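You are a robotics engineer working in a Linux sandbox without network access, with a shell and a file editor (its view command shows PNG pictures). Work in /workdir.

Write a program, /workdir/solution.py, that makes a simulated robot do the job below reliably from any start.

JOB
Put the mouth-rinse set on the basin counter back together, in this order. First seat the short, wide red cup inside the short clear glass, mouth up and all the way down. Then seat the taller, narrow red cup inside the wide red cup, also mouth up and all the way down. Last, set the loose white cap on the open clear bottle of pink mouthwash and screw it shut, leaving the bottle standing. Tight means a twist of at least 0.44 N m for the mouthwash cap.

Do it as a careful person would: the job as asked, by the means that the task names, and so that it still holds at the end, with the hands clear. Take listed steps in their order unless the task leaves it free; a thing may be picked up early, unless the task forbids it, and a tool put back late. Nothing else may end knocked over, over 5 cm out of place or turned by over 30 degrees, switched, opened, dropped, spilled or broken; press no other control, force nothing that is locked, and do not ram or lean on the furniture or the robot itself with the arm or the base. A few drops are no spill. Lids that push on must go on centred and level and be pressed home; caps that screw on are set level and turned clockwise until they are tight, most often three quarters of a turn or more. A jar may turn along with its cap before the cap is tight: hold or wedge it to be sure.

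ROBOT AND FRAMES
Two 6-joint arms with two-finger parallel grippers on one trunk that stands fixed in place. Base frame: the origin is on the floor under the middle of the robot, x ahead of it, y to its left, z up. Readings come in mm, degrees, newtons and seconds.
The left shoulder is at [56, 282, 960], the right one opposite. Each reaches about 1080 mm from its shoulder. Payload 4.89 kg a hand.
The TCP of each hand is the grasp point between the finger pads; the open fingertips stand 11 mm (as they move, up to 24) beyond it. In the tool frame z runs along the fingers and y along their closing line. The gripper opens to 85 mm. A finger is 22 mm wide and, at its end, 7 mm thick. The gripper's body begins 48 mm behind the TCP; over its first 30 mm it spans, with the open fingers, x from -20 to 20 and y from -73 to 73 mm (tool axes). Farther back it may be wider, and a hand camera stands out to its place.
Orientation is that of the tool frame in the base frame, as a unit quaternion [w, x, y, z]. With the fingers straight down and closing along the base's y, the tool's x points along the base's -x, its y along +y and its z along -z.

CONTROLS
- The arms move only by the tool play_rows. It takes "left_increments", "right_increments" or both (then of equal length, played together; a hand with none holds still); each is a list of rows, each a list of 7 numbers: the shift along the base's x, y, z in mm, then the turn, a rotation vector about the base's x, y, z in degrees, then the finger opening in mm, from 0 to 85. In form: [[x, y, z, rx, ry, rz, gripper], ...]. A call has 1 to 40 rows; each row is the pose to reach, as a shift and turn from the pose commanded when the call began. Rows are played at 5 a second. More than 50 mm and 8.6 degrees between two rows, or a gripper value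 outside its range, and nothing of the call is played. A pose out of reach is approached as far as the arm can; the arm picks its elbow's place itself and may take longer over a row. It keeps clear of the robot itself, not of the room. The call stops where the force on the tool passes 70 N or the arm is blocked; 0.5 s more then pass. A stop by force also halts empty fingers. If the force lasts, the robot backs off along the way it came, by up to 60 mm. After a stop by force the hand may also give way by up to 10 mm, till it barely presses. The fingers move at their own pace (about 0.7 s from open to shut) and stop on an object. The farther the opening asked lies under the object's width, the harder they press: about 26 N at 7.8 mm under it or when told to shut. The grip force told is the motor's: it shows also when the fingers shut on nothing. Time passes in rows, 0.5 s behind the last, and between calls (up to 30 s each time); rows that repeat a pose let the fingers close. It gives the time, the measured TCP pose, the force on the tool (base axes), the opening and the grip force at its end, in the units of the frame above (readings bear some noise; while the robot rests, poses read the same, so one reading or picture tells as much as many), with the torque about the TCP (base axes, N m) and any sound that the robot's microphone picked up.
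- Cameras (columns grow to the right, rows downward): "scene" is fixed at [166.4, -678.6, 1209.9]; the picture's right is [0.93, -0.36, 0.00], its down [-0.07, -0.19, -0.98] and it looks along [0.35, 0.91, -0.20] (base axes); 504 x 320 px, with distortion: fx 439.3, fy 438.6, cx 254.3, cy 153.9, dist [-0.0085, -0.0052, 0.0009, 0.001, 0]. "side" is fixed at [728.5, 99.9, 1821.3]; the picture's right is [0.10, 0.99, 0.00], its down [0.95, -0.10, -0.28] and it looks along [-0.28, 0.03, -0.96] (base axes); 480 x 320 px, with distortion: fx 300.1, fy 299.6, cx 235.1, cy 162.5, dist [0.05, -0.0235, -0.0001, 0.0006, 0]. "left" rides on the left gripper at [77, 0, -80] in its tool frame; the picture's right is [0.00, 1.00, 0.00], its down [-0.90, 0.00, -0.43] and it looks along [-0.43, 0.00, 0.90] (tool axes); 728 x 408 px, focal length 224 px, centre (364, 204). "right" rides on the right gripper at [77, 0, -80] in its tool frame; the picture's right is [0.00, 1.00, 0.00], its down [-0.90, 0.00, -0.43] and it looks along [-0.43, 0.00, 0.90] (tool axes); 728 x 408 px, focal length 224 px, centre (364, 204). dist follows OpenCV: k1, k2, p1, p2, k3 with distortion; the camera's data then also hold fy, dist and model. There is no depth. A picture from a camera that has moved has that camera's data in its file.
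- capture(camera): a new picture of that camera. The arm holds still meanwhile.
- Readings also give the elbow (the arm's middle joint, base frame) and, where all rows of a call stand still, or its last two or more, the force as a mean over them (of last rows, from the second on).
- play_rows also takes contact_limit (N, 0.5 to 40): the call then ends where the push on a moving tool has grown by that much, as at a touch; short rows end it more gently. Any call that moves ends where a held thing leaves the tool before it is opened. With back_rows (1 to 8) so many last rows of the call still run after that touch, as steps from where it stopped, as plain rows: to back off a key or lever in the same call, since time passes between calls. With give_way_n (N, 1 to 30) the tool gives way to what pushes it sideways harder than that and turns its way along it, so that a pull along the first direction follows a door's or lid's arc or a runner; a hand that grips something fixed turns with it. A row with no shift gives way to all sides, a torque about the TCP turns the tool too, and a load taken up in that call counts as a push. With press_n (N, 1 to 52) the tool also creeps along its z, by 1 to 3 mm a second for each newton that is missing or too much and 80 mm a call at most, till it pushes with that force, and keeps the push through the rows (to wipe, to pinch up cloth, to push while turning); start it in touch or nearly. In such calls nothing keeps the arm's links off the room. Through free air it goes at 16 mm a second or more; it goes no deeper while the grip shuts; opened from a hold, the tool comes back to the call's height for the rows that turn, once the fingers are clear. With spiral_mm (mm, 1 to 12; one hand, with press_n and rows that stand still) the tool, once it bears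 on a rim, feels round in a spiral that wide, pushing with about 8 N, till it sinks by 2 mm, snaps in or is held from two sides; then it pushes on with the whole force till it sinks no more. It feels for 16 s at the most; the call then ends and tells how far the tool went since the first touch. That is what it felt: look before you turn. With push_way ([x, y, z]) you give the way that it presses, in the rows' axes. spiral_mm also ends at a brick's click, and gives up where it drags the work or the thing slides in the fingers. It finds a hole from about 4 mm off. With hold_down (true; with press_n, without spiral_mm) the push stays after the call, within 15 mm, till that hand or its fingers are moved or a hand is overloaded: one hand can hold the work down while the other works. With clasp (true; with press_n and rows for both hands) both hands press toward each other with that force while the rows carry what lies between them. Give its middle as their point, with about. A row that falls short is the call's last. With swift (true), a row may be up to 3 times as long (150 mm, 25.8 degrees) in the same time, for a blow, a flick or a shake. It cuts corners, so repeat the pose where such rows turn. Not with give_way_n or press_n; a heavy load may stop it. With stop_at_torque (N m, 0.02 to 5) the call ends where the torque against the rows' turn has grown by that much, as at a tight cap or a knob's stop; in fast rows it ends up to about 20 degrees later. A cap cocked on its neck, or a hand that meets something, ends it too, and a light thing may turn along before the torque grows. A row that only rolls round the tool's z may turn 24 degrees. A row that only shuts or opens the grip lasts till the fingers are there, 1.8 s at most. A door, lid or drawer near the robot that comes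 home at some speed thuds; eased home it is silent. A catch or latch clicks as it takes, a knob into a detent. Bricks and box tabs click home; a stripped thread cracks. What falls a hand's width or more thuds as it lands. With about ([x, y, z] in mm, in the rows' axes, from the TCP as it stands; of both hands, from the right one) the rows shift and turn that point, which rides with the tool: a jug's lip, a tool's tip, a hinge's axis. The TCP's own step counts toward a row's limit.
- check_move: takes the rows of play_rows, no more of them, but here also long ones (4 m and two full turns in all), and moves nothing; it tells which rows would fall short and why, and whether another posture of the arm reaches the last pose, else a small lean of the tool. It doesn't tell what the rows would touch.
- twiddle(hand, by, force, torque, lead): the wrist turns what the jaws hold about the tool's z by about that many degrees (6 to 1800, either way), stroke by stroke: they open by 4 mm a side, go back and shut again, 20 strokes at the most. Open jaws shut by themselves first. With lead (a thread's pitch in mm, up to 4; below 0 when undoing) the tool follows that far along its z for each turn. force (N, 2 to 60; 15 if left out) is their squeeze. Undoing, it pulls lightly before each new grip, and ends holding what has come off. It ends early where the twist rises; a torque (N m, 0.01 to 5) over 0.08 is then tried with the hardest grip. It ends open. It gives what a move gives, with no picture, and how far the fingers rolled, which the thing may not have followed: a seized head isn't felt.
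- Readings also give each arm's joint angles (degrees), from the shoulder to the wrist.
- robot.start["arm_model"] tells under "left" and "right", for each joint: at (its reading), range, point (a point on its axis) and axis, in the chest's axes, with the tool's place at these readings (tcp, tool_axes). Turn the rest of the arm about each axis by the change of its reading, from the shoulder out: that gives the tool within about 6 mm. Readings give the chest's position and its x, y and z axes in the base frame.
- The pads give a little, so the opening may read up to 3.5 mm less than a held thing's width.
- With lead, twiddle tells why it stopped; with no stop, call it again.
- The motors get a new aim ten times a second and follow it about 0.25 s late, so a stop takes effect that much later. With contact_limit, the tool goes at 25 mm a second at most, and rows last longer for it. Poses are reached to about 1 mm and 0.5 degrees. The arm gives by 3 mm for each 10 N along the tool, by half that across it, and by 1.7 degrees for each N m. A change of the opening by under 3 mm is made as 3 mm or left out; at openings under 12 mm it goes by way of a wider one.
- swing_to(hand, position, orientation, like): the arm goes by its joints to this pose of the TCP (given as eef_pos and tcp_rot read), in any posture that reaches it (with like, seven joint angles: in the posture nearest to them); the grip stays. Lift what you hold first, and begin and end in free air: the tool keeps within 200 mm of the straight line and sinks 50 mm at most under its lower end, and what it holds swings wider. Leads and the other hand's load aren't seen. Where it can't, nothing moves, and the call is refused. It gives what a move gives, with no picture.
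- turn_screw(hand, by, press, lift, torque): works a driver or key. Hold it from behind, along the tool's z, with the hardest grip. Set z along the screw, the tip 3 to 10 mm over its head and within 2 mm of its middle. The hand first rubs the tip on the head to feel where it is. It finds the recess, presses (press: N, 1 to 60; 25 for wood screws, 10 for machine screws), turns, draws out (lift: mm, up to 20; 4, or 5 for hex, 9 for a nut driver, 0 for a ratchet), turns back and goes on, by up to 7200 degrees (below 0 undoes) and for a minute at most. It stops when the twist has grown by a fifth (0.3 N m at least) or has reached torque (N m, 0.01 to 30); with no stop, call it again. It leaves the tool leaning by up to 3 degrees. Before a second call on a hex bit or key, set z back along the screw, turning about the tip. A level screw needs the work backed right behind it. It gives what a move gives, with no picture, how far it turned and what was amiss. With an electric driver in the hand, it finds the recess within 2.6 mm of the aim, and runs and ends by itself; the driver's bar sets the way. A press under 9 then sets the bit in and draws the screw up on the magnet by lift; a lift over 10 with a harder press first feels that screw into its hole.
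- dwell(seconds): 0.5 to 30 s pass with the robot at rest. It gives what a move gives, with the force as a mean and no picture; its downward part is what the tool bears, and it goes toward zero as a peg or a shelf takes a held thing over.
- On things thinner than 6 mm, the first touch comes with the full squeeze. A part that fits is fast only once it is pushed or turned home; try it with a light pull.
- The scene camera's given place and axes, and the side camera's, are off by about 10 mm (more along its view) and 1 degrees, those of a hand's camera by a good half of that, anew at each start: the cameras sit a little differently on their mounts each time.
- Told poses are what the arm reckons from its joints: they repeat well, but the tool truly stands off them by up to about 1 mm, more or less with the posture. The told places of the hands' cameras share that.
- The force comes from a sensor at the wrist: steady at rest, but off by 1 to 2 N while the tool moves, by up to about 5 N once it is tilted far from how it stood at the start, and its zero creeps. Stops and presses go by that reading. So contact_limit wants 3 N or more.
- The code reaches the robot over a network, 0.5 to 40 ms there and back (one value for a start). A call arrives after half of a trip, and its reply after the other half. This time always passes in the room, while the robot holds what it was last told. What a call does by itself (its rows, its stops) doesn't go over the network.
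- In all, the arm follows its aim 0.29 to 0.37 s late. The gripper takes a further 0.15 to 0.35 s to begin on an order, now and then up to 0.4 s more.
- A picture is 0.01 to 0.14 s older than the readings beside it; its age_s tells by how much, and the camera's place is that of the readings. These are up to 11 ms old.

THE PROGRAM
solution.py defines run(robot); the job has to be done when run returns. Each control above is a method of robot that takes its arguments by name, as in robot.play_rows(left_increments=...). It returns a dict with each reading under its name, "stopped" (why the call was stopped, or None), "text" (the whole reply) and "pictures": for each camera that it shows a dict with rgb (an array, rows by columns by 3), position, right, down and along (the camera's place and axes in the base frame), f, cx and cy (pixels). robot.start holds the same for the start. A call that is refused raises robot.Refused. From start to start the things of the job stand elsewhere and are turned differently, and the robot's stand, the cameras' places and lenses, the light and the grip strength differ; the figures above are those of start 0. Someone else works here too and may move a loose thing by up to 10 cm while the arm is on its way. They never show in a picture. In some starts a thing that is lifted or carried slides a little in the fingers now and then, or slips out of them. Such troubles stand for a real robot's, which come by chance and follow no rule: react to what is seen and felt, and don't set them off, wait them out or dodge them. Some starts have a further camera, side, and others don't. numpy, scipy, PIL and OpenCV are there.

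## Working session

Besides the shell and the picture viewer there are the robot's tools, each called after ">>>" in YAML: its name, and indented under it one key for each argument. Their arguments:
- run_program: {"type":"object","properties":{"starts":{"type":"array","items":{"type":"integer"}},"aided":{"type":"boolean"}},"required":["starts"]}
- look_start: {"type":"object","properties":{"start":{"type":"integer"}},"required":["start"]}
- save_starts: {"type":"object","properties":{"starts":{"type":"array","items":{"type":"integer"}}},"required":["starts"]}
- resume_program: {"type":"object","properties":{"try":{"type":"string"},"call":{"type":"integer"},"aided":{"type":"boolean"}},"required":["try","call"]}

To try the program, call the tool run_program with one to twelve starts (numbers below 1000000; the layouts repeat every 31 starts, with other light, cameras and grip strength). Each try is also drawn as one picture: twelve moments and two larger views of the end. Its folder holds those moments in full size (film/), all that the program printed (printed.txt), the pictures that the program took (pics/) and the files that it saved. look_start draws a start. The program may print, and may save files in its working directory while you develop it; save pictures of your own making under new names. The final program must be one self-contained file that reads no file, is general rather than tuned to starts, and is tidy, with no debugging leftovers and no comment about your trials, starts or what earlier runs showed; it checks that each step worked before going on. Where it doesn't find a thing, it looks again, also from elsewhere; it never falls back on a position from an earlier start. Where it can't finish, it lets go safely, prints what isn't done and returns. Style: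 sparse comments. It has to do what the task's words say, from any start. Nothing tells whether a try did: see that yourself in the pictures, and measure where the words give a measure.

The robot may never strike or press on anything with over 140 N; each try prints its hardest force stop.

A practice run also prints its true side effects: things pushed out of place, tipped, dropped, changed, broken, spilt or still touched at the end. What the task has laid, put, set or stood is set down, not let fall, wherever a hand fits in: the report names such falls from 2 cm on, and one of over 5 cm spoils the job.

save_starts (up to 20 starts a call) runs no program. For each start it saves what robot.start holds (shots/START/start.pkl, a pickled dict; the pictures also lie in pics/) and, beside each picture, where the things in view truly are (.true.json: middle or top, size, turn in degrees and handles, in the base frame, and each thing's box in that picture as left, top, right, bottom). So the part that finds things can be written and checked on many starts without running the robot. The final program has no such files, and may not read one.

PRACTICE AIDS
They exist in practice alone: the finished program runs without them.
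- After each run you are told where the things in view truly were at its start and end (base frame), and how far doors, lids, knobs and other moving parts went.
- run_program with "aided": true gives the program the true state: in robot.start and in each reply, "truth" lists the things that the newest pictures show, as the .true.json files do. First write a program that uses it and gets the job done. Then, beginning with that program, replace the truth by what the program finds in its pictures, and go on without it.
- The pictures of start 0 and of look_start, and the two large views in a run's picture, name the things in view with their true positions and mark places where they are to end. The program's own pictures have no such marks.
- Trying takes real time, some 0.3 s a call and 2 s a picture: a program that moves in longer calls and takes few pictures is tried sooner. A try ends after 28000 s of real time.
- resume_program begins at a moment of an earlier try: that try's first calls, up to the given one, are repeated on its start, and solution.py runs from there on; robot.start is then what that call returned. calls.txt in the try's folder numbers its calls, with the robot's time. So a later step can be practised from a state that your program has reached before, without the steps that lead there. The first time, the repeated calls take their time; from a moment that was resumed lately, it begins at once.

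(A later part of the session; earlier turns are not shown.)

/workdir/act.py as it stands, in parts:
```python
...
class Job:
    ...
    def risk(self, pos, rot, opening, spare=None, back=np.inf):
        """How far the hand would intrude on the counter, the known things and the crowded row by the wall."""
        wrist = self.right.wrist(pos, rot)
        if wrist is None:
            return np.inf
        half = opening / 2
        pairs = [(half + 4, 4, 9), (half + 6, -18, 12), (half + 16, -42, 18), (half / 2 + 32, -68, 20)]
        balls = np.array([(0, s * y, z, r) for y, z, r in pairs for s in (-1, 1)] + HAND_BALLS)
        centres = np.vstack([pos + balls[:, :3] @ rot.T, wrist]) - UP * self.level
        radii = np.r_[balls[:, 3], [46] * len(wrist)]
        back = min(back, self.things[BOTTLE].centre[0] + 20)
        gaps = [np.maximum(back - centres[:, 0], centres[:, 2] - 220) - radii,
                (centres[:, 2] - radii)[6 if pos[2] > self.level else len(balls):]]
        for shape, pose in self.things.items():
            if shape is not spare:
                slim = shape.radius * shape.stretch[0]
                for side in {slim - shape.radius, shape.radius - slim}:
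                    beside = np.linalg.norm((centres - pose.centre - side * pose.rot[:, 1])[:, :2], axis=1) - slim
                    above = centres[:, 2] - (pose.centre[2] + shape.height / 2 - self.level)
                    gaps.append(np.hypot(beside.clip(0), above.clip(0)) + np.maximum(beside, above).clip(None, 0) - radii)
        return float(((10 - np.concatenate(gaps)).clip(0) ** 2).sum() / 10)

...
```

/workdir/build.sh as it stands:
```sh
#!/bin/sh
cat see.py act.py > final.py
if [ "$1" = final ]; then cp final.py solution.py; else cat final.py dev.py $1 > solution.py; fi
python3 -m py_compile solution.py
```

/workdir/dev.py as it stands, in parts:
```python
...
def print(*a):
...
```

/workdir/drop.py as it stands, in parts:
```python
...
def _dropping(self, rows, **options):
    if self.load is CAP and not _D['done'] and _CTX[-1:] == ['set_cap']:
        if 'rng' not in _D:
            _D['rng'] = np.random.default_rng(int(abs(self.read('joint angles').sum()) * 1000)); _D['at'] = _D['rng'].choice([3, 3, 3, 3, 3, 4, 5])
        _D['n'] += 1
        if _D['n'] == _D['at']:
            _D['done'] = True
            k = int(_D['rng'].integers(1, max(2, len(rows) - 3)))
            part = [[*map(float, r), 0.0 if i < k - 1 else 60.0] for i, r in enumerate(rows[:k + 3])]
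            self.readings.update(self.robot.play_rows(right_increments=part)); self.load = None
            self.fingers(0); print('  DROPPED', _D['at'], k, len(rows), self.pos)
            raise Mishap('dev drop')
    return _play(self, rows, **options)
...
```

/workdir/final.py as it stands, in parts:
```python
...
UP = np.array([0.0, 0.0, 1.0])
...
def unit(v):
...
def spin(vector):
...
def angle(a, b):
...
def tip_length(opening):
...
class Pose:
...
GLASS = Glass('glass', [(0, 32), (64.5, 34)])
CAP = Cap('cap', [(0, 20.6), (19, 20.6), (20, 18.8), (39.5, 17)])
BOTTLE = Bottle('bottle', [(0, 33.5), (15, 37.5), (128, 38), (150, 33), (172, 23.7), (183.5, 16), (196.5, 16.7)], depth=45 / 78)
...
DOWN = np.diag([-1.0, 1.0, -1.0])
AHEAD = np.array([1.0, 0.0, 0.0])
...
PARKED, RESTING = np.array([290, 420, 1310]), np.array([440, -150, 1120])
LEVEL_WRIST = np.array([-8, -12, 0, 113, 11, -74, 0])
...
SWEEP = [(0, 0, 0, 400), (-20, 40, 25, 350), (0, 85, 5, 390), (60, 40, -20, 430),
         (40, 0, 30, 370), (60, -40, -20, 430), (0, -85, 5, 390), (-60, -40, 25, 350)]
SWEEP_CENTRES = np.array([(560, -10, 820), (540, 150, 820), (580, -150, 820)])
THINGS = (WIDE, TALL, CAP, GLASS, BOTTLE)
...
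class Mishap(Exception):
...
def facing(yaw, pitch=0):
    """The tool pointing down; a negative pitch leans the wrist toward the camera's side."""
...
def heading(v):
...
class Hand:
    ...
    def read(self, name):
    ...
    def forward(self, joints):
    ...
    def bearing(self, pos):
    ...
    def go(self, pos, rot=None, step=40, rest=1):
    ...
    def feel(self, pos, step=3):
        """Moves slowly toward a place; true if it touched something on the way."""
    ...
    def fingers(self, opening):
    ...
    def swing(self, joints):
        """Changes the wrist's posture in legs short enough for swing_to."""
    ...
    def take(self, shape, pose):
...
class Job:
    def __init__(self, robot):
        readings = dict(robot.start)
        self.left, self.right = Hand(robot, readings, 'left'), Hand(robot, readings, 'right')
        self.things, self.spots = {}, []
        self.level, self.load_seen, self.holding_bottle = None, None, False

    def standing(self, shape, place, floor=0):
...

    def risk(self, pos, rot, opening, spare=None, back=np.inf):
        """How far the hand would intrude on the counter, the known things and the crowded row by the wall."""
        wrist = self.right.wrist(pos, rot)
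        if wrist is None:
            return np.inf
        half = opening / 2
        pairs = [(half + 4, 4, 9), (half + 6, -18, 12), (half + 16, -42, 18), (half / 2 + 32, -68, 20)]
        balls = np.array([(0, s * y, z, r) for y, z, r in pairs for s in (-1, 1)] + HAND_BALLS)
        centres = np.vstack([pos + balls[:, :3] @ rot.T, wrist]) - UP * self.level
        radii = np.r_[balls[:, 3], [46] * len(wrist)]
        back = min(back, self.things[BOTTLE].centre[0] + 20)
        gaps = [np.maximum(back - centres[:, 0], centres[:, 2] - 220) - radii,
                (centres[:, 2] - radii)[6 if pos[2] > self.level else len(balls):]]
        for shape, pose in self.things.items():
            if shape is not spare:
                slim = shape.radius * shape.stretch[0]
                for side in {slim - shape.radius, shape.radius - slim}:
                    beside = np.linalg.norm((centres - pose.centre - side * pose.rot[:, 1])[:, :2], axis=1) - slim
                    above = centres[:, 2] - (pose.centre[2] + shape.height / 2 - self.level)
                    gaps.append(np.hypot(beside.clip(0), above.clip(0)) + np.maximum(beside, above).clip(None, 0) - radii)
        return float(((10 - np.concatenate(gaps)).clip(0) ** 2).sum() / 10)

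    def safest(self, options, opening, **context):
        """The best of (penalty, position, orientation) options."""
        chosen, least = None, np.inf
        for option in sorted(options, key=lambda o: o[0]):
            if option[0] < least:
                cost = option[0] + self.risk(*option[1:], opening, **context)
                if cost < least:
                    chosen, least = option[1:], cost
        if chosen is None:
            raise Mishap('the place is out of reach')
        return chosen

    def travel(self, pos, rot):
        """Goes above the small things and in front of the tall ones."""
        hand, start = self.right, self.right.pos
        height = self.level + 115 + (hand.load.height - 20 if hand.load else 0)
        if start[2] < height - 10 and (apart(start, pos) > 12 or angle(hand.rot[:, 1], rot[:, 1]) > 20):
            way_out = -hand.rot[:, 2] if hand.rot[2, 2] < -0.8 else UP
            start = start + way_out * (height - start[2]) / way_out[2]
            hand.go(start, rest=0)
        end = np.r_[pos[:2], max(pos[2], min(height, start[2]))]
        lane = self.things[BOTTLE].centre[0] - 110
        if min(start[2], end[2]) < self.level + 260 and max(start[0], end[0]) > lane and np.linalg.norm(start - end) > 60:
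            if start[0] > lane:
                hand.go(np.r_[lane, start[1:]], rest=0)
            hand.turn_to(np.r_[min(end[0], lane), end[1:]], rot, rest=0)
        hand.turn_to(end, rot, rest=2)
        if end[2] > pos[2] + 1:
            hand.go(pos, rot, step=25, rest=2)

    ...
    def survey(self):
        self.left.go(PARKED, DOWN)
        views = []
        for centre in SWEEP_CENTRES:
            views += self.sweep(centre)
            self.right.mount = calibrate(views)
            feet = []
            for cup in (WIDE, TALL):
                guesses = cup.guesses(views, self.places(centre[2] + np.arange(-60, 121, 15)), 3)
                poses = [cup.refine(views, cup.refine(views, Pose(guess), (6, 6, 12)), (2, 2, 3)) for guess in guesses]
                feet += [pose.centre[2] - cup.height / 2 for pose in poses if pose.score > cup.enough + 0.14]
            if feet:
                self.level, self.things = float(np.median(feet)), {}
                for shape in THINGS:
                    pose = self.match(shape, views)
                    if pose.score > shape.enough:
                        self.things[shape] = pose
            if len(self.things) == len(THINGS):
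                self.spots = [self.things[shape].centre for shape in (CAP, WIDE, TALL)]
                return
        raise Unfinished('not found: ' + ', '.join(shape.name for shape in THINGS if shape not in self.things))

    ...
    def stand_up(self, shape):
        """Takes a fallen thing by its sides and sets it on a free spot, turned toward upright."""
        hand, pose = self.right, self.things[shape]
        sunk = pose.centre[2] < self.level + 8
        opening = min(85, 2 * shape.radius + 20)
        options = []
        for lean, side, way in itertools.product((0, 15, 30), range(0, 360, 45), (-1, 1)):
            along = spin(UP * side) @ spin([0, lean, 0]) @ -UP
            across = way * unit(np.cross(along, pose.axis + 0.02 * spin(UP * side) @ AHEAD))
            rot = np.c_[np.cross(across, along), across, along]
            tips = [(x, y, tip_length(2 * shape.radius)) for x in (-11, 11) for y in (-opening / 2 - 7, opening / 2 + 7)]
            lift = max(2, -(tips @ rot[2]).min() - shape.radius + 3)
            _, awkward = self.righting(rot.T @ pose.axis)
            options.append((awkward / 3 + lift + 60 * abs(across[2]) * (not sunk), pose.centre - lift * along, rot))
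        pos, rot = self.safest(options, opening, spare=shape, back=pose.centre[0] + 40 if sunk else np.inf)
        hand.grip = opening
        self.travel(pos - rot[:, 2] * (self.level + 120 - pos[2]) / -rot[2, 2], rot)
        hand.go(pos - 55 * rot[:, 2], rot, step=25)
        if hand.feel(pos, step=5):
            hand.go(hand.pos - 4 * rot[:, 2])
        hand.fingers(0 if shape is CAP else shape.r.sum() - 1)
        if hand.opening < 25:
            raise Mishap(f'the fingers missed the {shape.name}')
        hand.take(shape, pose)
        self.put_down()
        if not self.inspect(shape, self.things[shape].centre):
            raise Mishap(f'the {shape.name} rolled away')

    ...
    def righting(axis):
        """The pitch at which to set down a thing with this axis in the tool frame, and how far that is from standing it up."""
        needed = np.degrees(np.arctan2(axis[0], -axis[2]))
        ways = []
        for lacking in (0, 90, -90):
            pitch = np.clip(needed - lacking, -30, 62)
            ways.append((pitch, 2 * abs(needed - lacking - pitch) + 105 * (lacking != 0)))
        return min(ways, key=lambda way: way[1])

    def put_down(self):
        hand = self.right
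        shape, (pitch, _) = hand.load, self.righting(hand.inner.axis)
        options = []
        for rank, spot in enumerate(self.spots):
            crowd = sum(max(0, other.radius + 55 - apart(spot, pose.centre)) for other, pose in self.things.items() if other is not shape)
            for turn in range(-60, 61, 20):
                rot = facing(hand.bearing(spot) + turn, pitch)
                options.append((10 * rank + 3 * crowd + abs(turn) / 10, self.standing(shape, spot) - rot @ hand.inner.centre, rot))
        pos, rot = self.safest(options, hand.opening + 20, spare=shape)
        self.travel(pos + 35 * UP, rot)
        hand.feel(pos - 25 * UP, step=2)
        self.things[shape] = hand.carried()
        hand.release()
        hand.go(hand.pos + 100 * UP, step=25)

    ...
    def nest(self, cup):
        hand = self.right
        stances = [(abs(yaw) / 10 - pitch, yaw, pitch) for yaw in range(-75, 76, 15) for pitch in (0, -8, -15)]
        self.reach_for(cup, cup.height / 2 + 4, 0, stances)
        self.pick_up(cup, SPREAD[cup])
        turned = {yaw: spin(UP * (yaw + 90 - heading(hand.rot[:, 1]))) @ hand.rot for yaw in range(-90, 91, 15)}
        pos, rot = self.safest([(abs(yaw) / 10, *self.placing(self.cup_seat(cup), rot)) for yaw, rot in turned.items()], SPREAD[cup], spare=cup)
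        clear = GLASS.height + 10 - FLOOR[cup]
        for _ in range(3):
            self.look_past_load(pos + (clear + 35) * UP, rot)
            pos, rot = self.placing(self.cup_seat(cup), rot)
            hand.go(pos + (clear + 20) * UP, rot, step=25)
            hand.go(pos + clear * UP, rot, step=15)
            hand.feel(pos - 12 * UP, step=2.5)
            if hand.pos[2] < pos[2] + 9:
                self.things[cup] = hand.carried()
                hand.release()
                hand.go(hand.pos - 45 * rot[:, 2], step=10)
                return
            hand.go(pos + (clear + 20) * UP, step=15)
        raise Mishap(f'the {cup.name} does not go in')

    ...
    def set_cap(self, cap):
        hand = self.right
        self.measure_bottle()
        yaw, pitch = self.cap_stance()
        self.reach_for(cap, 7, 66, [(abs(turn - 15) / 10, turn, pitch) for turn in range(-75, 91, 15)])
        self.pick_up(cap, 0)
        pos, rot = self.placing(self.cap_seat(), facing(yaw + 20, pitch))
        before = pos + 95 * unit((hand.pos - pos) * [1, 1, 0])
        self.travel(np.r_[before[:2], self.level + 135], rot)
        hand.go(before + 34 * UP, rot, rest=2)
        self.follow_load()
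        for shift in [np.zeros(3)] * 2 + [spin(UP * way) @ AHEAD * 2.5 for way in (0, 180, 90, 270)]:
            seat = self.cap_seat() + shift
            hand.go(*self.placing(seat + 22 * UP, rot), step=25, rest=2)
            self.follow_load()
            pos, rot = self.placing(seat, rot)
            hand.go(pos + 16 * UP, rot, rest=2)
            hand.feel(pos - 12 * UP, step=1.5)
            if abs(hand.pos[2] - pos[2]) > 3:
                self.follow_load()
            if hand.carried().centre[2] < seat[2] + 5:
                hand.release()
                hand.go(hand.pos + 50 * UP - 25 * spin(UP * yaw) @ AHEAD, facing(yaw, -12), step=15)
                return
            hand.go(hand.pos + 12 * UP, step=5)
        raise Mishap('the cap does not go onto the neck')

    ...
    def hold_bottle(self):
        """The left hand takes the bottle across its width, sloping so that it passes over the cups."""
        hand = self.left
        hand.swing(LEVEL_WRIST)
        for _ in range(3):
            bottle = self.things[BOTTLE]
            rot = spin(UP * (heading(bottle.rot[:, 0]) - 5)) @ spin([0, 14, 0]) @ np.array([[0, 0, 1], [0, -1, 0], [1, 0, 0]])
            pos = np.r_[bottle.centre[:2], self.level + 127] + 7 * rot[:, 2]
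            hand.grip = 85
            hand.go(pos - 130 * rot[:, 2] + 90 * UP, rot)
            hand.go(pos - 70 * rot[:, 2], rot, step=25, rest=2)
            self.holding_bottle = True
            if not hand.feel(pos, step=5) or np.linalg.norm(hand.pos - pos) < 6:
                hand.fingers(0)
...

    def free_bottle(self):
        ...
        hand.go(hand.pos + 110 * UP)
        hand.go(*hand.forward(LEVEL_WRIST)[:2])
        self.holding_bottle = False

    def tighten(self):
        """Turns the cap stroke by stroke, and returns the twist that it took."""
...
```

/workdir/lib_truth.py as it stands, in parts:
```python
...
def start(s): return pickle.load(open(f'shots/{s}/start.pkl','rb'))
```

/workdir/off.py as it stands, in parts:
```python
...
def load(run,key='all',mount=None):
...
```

```bash
cd /workdir && cp act.py act_v4.py && python3 - <<'E'
s=open('act.py').read()
def rep(a,b):
    global s
    assert s.count(a)==1,(s.count(a),a)
    s=s.replace(a,b)
rep("(40, 0, 30, 370), (60, -40","(10, 0, 25, 370), (60, -40")
rep("(540, 150, 820), (580, -150, 820)","(540, 150, 820), (550, -150, 820)")
rep("""        self.things, self.spots = {}, []
        self.level, self.load_seen, self.holding_bottle = None, None, False
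""","""        self.things, self.spots, self.failed_grasps = {}, [], []
        self.level, self.load_seen, self.parked, self.holding_bottle = None, None, None, False
""")
rep("opening, spare=None, back=np.inf):","opening, spare=None):")
rep("""        back = min(back, self.things[BOTTLE].centre[0] + 20)
        gaps = [np.maximum(back - centres[:, 0], centres[:, 2] - 220) - radii,
                (centres[:, 2] - radii)[6 if pos[2] > self.level else len(balls):]]
""","""        back, floor = self.things[BOTTLE].centre[0] + 20, 0
        if pos[2] < self.level:
            # In the basin, the floor rises all round and the tap reaches in from behind.
            back, floor = pos[0] + 20, np.minimum(pos[2] - self.level - 25 + ((centres - pos)[:, :2] ** 2).sum(1) / 400, 0)
        gaps = [np.maximum(back - centres[:, 0], abs(centres[:, 2] - 110) - 110) - radii, (centres[:, 2] - floor - radii)[6:]]
""")
rep("def safest(self, options, opening, **context):","def safest(self, options, opening, spare):")
rep("self.risk(*option[1:], opening, **context)","self.risk(*option[1:], opening, spare)")
rep("hand.rot[2, 2] < -0.8 else UP","hand.rot[2, 2] < -0.7 else UP")
rep("""        self.left.go(PARKED, DOWN)
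        views = []
""","""        self.left.go(PARKED, DOWN)
        self.parked, views = self.left.read('joint angles'), []
""")
a=s.index("        sunk = pose.centre[2] < self.level + 8\n"); b=s.index("        if hand.opening < 25:\n            raise Mishap(f'the fingers missed")
s=s[:a]+"""        opening = min(85, 2 * shape.radius + 20)
        tips = np.array([(x, y, tip_length(2 * shape.radius)) for x in (-11, 11) for y in (-opening / 2 - 7, opening / 2 + 7)])
        options = []
        for lean, side, way in itertools.product((0, 15, 26, 40), heading(pose.axis) + np.arange(0, 360, 45), (-1, 1)):
            along = spin(UP * side) @ spin([0, lean, 0]) @ -UP
            across = way * unit(np.cross(along, pose.axis + 0.02 * spin(UP * side) @ AHEAD))
            rot = np.c_[np.cross(across, along), across, along]
            lift = max(2, -(tips @ rot[2]).min() - shape.radius + 3)
            _, awkward = self.righting(rot.T @ pose.axis)
            failures = sum(np.trace(failed.T @ rot) > 2.95 for failed in self.failed_grasps)
            options.append((awkward + lift + 40 * abs(across[2]) + 60 * failures, pose.centre - lift * along, rot))
        pos, rot = self.safest(options, opening, spare=shape)
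        self.failed_grasps.append(rot)
        hand.grip = opening
        self.travel(pos - rot[:, 2] * (self.level + 120 - pos[2]) / -rot[2, 2], rot)
        if hand.feel(pos, step=5):
            hand.go(hand.pos - 4 * rot[:, 2])
        if np.linalg.norm(hand.pos - pos) > 16:
            raise Mishap(f'the hand met something on the way to the {shape.name}')
        hand.fingers(0 if shape is CAP else shape.r.sum() - 1)
"""+s[b:]
rep("""        hand.take(shape, pose)
        self.put_down()
""","""        hand.take(shape, pose)
        self.failed_grasps.clear()
        self.put_down()
""")
rep("""            pitch = np.clip(needed - lacking, -30, 62)
            ways.append((pitch, 2 * abs(needed - lacking - pitch) + 105 * (lacking != 0)))
""","""            pitch = np.clip(needed - lacking, -40, 62)
            ways.append((pitch, (needed - lacking - pitch) ** 2 / 20 + 35 * (lacking != 0)))
""")
rep("for turn in range(-60, 61, 20):\n                rot = facing(hand.bearing(spot)","for turn in (-60, -45, -30, 30, 45, 60):\n                rot = facing(hand.bearing(spot)")
rep("""        before = pos + 95 * unit((hand.pos - pos) * [1, 1, 0])
        self.travel(np.r_[before[:2], self.level + 135], rot)
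        hand.go(before + 34 * UP, rot, rest=2)
""","""        # The way leads round the cups, not over them.
        aside = np.array([pos[0] - 140, max(self.spots[0][1], self.things[GLASS].centre[1] + 110), self.level + 135])
        self.travel(aside, rot)
        hand.go(pos + 95 * unit((aside - pos) * [1, 1, 0]) + 34 * UP, rot, rest=2)
""")
rep("""        hand.swing(LEVEL_WRIST)
        for _ in range(3):
            bottle = self.things[BOTTLE]
""","""        for _ in range(3):
            hand.swing(LEVEL_WRIST)
            bottle = self.things[BOTTLE]
""")
rep("""        hand.go(*hand.forward(LEVEL_WRIST)[:2])
        self.holding_bottle = False
""","""        hand.go(*hand.forward(LEVEL_WRIST)[:2])
        self.holding_bottle = False
        hand.swing(self.parked)
""")
open('act.py','w').write(s)
E
./build.sh final
cat > t16.py <<'E'
import pickle,numpy as np,time
exec(open('final.py').read())
np.set_printoptions(precision=1,suppress=True,linewidth=170)
class R: start=pickle.load(open('shots/0/start.pkl','rb'))
class Stop(Exception): pass
j=Job(R()); j.level=824
j.things={GLASS:Pose([669,32,857]),BOTTLE:Pose([780,21,922],spin(UP*-0))}
def travel(pos,rot): raise Stop(pos,rot)
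j.travel=travel
old=j.safest
def safest(o,op,spare):
    r=old(o,op,spare); j.last=[(x[0],j.risk(x[1],x[2],op,spare),x[1]) for x in o if x[2] is r[1]][0]; return r
j.safest=safest
for where in ([650,310,722],[450,120,844]):
  for tilt,h in [(99,h) for h in range(0,360,30)]+[(180,0),(5,0),(20,180),(160,0)]:
    j.things[CAP]=P=Pose(where,spin(UP*h)@spin([0,tilt,0])); j.failed_grasps=[]
    out=[]
    for k in range(2):
      t=time.time()
      try: j.stand_up(CAP)
      except Stop as e:
        rot=e.args[1]; out.append(f"yaw {(heading(rot[:,1])+90)%360-180:.0f} lean {angle(rot[:,2],-UP):.0f} to {heading(-rot[:,2]):.0f} right {np.array(j.righting(rot.T@P.axis))} cost {j.last[0]:.0f}+{j.last[1]:.0f} lift {np.linalg.norm(j.last[2]-where):.0f}")
    print(where[2],tilt,h,' | '.join(out),f'{time.time()-t:.1f}s')
E
python3 t16.py
```

```text
722 99 0 yaw 0 lean 26 to 180 right [-35.  35.] cost 43+6 lift 8 | yaw -180 lean 40 to 180 right [49. 35.] cost 42+46 lift 7 0.6s
722 99 30 yaw 30 lean 26 to -150 right [-35.  35.] cost 43+23 lift 8 | yaw 34 lean 26 to 165 right [-26.5  35. ] cost 68+4 lift 19 0.5s
722 99 60 yaw 64 lean 26 to -165 right [-26.5  35. ] cost 68+45 lift 19 | yaw -116 lean 26 to -165 right [26.5 35. ] cost 68+45 lift 19 0.6s
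722 99 90 yaw -81 lean 40 to 180 right [ 6.9 35. ] cost 85+5 lift 25 | yaw 99 lean 40 to 180 right [-6.9 35. ] cost 85+5 lift 25 0.6s
722 99 120 yaw -54 lean 40 to 165 right [62.   3.9] cost 45+14 lift 22 | yaw 126 lean 40 to 165 right [19.2 35. ] cost 76+0 lift 22 0.5s
722 99 150 yaw -26 lean 26 to -165 right [62.  17.1] cost 47+3 lift 18 | yaw -24 lean 40 to -165 right [62.   3.9] cost 45+62 lift 22 0.6s
722 99 180 yaw 0 lean 26 to 180 right [62.  6.] cost 14+6 lift 8 | yaw 180 lean 40 to 180 right [-40.  18.] cost 25+46 lift 7 0.5s
722 99 210 yaw 30 lean 26 to -150 right [62.  6.] cost 14+23 lift 8 | yaw 26 lean 26 to 165 right [62.  17.1] cost 47+3 lift 18 0.3s
722 99 240 yaw 56 lean 26 to -165 right [62.  17.1] cost 47+35 lift 18 | yaw 54 lean 40 to -165 right [62.   3.9] cost 45+63 lift 22 0.6s
722 99 270 yaw -99 lean 40 to 180 right [-6.9 35. ] cost 85+5 lift 25 | yaw 81 lean 40 to 180 right [ 6.9 35. ] cost 85+5 lift 25 0.6s
722 99 300 yaw 113 lean 40 to 165 right [34.7 35. ] cost 81+2 lift 24 | yaw -67 lean 40 to 165 right [-34.7  35. ] cost 81+2 lift 24 0.5s
722 99 330 yaw -34 lean 26 to -165 right [-26.5  35. ] cost 68+4 lift 19 | yaw -37 lean 40 to -165 right [-34.7  35. ] cost 81+39 lift 24 0.6s
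722 180 0 yaw 0 lean 26 to 180 right [62.  35.2] cost 43+6 lift 8 | yaw 180 lean 40 to 180 right [-40.  40.] cost 47+46 lift 7 0.5s
722 5 0 yaw 0 lean 26 to 180 right [-31.   0.] cost 8+6 lift 8 | yaw 180 lean 40 to 180 right [45.  0.] cost 7+46 lift 7 0.6s
722 20 180 yaw 0 lean 26 to 180 right [-6.  0.] cost 8+6 lift 8 | yaw 180 lean 40 to 180 right [20.  0.] cost 7+46 lift 7 0.6s
722 160 0 yaw -0 lean 26 to 180 right [62.  59.2] cost 67+6 lift 8 | yaw 180 lean 40 to 180 right [-40.  80.] cost 87+46 lift 7 0.6s
844 99 0 yaw -180 lean 40 to -0 right [59.  0.] cost 7+0 lift 7 | yaw -180 lean 26 to -0 right [62.  6.] cost 14+0 lift 8 0.0s
844 99 30 yaw 30 lean 40 to 30 right [-40.  18.] cost 25+0 lift 7 | yaw 30 lean 0 to -180 right [-9. 35.] cost 40+0 lift 5 0.0s
844 99 60 yaw 60 lean 40 to 60 right [-40.  18.] cost 25+0 lift 7 | yaw -120 lean 15 to 60 right [62.  24.2] cost 32+0 lift 7 0.0s
844 99 90 yaw -90 lean 40 to 90 right [59.  0.] cost 7+0 lift 7 | yaw -90 lean 26 to 90 right [62.  6.] cost 14+0 lift 8 0.0s
844 99 120 yaw -60 lean 40 to 120 right [59.  0.] cost 7+0 lift 7 | yaw -60 lean 26 to 120 right [62.  6.] cost 14+0 lift 8 0.0s
844 99 150 yaw -30 lean 40 to 150 right [59.  0.] cost 7+0 lift 7 | yaw -30 lean 26 to 150 right [62.  6.] cost 14+0 lift 8 0.0s
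844 99 180 yaw 0 lean 40 to 180 right [59.  0.] cost 7+0 lift 7 | yaw 0 lean 26 to 180 right [62.  6.] cost 14+0 lift 8 0.0s
844 99 210 yaw 30 lean 40 to -150 right [59.  0.] cost 7+0 lift 7 | yaw 30 lean 26 to -150 right [62.  6.] cost 14+0 lift 8 0.0s
844 99 240 yaw 60 lean 40 to -120 right [59.  0.] cost 7+0 lift 7 | yaw 60 lean 26 to -120 right [62.  6.] cost 14+0 lift 8 0.0s
844 99 270 yaw 90 lean 40 to -90 right [59.  0.] cost 7+0 lift 7 | yaw 90 lean 26 to -90 right [62.  6.] cost 14+0 lift 8 0.0s
844 99 300 yaw 120 lean 40 to -60 right [59.  0.] cost 7+0 lift 7 | yaw 120 lean 26 to -60 right [62.  6.] cost 14+0 lift 8 0.0s
844 99 330 yaw 150 lean 40 to -30 right [59.  0.] cost 7+0 lift 7 | yaw 150 lean 26 to -30 right [62.  6.] cost 14+0 lift 8 0.0s
844 180 0 yaw -180 lean 40 to -0 right [50. 35.] cost 42+0 lift 7 | yaw 0 lean 40 to 180 right [50. 35.] cost 42+0 lift 7 0.0s
844 5 0 yaw 0 lean 0 to -180 right [-5.  0.] cost 5+0 lift 5 | yaw -180 lean 0 to -180 right [5. 0.] cost 5+0 lift 5 0.0s
844 20 180 yaw 180 lean 0 to -180 right [-20.   0.] cost 5+0 lift 5 | yaw 0 lean 0 to -180 right [20.  0.] cost 5+0 lift 5 0.0s
844 160 0 yaw 0 lean 40 to -0 right [-30.  35.] cost 42+0 lift 7 | yaw -180 lean 40 to -0 right [30. 35.] cost 42+0 lift 7 0.0s
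```

```bash
cd /workdir && python3 - <<'E'
s=open('act.py').read()
a=s.index("        back, floor = self.things[BOTTLE].centre[0] + 20, 0"); b=s.index("        for shape, pose in self.things.items():\n            if shape is not spare")
s=s[:a]+"""        gaps, floor = [np.maximum(self.things[BOTTLE].centre[0] + 20 - centres[:, 0], centres[:, 2] - 220) - radii], 0
        if pos[2] < self.level:
            # In the basin, the floor rises all round and the tap reaches in over the way down.
            floor = np.minimum(pos[2] - self.level - 25 + ((centres - pos)[:, :2] ** 2).sum(1) / 400, 0)
            for x, y, z in ((centres - back * rot[:, 2]).T for back in (0, 50, 100)):
                gaps.append(np.max([pos[0] + 25 - x, abs(y - pos[1]) - 50, abs(z - 80) - 30], 0) - radii)
        gaps.append((centres[:, 2] - floor - radii)[6:])
"""+s[b:]
s=s.replace("options.append((awkward + lift + 40 * abs(across[2]) + 60 * failures,","options.append((awkward + lift ** 2 / 8 + 20 * abs(across[2]) + 60 * failures,")
open('act.py','w').write(s)
E
./build.sh final; python3 t16.py
```

```text
722 99 0 yaw 0 lean 26 to 180 right [-35.  35.] cost 43+1 lift 8 | yaw -180 lean 40 to 180 right [49. 35.] cost 41+32 lift 7 0.5s
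722 99 30 yaw 30 lean 26 to -150 right [-35.  35.] cost 43+16 lift 8 | yaw 34 lean 26 to 165 right [-26.5  35. ] cost 87+0 lift 19 0.5s
722 99 60 yaw 64 lean 26 to -165 right [-26.5  35. ] cost 87+0 lift 19 | yaw -116 lean 26 to -165 right [26.5 35. ] cost 87+0 lift 19 0.5s
722 99 90 yaw 96 lean 26 to 180 right [-8.1 35. ] cost 93+0 lift 20 | yaw -84 lean 26 to 180 right [ 8.1 35. ] cost 93+0 lift 20 0.5s
722 99 120 yaw -56 lean 26 to 165 right [62.  17.1] cost 63+0 lift 18 | yaw 124 lean 26 to 165 right [ 9.5 35. ] cost 81+4 lift 18 0.4s
722 99 150 yaw -26 lean 26 to -165 right [62.  17.1] cost 63+0 lift 18 | yaw -26 lean 26 to -165 right [62.  17.1] cost 123+0 lift 18 0.6s
722 99 180 yaw 0 lean 26 to 180 right [62.  6.] cost 14+1 lift 8 | yaw 180 lean 40 to 180 right [-40.  18.] cost 24+32 lift 7 0.3s
722 99 210 yaw 30 lean 26 to -150 right [62.  6.] cost 14+16 lift 8 | yaw 26 lean 26 to 165 right [62.  17.1] cost 63+0 lift 18 0.4s
722 99 240 yaw 56 lean 26 to -165 right [62.  17.1] cost 63+0 lift 18 | yaw -124 lean 26 to -165 right [ 9.5 35. ] cost 81+4 lift 18 0.5s
722 99 270 yaw -96 lean 26 to 180 right [-8.1 35. ] cost 93+0 lift 20 | yaw 84 lean 26 to 180 right [ 8.1 35. ] cost 93+0 lift 20 0.6s
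722 99 300 yaw -64 lean 26 to 165 right [-26.5  35. ] cost 87+0 lift 19 | yaw 116 lean 26 to 165 right [26.5 35. ] cost 87+0 lift 19 0.5s
722 99 330 yaw -34 lean 26 to -165 right [-26.5  35. ] cost 87+0 lift 19 | yaw 146 lean 15 to -120 right [ 8.7 35. ] cost 66+80 lift 14 0.6s
722 180 0 yaw 0 lean 26 to 180 right [62.  35.2] cost 43+1 lift 8 | yaw 180 lean 40 to 180 right [-40.  40.] cost 46+32 lift 7 0.5s
722 5 0 yaw 0 lean 26 to 180 right [-31.   0.] cost 8+1 lift 8 | yaw 180 lean 40 to 180 right [45.  0.] cost 6+32 lift 7 0.7s
722 20 180 yaw 0 lean 26 to 180 right [-6.  0.] cost 8+1 lift 8 | yaw 180 lean 40 to 180 right [20.  0.] cost 6+32 lift 7 0.5s
722 160 0 yaw -0 lean 26 to 180 right [62.  59.2] cost 67+1 lift 8 | yaw 180 lean 40 to 180 right [-40.  80.] cost 86+32 lift 7 0.7s
844 99 0 yaw -180 lean 40 to -0 right [59.  0.] cost 6+0 lift 7 | yaw -180 lean 26 to -0 right [62.  6.] cost 14+0 lift 8 0.0s
844 99 30 yaw 30 lean 40 to 30 right [-40.  18.] cost 24+0 lift 7 | yaw 30 lean 0 to -180 right [-9. 35.] cost 39+0 lift 5 0.0s
844 99 60 yaw 60 lean 40 to 60 right [-40.  18.] cost 24+0 lift 7 | yaw -120 lean 15 to 60 right [62.  24.2] cost 31+0 lift 7 0.0s
844 99 90 yaw -90 lean 40 to 90 right [59.  0.] cost 6+0 lift 7 | yaw -90 lean 26 to 90 right [62.  6.] cost 14+0 lift 8 0.0s
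844 99 120 yaw -60 lean 40 to 120 right [59.  0.] cost 6+0 lift 7 | yaw -60 lean 26 to 120 right [62.  6.] cost 14+0 lift 8 0.0s
844 99 150 yaw -30 lean 40 to 150 right [59.  0.] cost 6+0 lift 7 | yaw -30 lean 26 to 150 right [62.  6.] cost 14+0 lift 8 0.0s
844 99 180 yaw 0 lean 40 to 180 right [59.  0.] cost 6+0 lift 7 | yaw 0 lean 26 to 180 right [62.  6.] cost 14+0 lift 8 0.0s
844 99 210 yaw 30 lean 40 to -150 right [59.  0.] cost 6+0 lift 7 | yaw 30 lean 26 to -150 right [62.  6.] cost 14+0 lift 8 0.0s
844 99 240 yaw 60 lean 40 to -120 right [59.  0.] cost 6+0 lift 7 | yaw 60 lean 26 to -120 right [62.  6.] cost 14+0 lift 8 0.0s
844 99 270 yaw 90 lean 40 to -90 right [59.  0.] cost 6+0 lift 7 | yaw 90 lean 26 to -90 right [62.  6.] cost 14+0 lift 8 0.0s
844 99 300 yaw 120 lean 40 to -60 right [59.  0.] cost 6+0 lift 7 | yaw 120 lean 26 to -60 right [62.  6.] cost 14+0 lift 8 0.0s
844 99 330 yaw 150 lean 40 to -30 right [59.  0.] cost 6+0 lift 7 | yaw 150 lean 26 to -30 right [62.  6.] cost 14+0 lift 8 0.0s
844 180 0 yaw -180 lean 40 to -0 right [50. 35.] cost 41+0 lift 7 | yaw 0 lean 40 to 180 right [50. 35.] cost 41+0 lift 7 0.0s
844 5 0 yaw 0 lean 0 to -180 right [-5.  0.] cost 4+0 lift 5 | yaw -180 lean 0 to -180 right [5. 0.] cost 4+0 lift 5 0.0s
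844 20 180 yaw 180 lean 0 to -180 right [-20.   0.] cost 4+0 lift 5 | yaw 0 lean 0 to -180 right [20.  0.] cost 4+0 lift 5 0.0s
844 160 0 yaw 0 lean 40 to -0 right [-30.  35.] cost 41+0 lift 7 | yaw -180 lean 40 to -0 right [30. 35.] cost 41+0 lift 7 0.0s
```

```bash
cd /workdir && python3 - <<'E'
s=open('act.py').read()
def rep(a,b):
    global s
    assert s.count(a)==1,(s.count(a),a)
    s=s.replace(a,b)
rep("tips = np.array([(x, y, tip_length(2 * shape.radius)) for x in (-11, 11) for y in (-opening / 2 - 7, opening / 2 + 7)])",
    "tips = np.array([(x, s * (width / 2 + 7), tip_length(width)) for x in (-11, 11) for s in (-1, 1) for width in (opening, opening - 20)])")
rep("60 * failures","100 * failures")
open('act.py','w').write(s)
E
sed -i 's/choice(\[3, 3, 3, 3, 3, 4, 5\])/choice([2, 3, 3, 3, 3, 3, 4, 4])/' drop.py; ./build.sh drop.py
```

```text
(no output)
```

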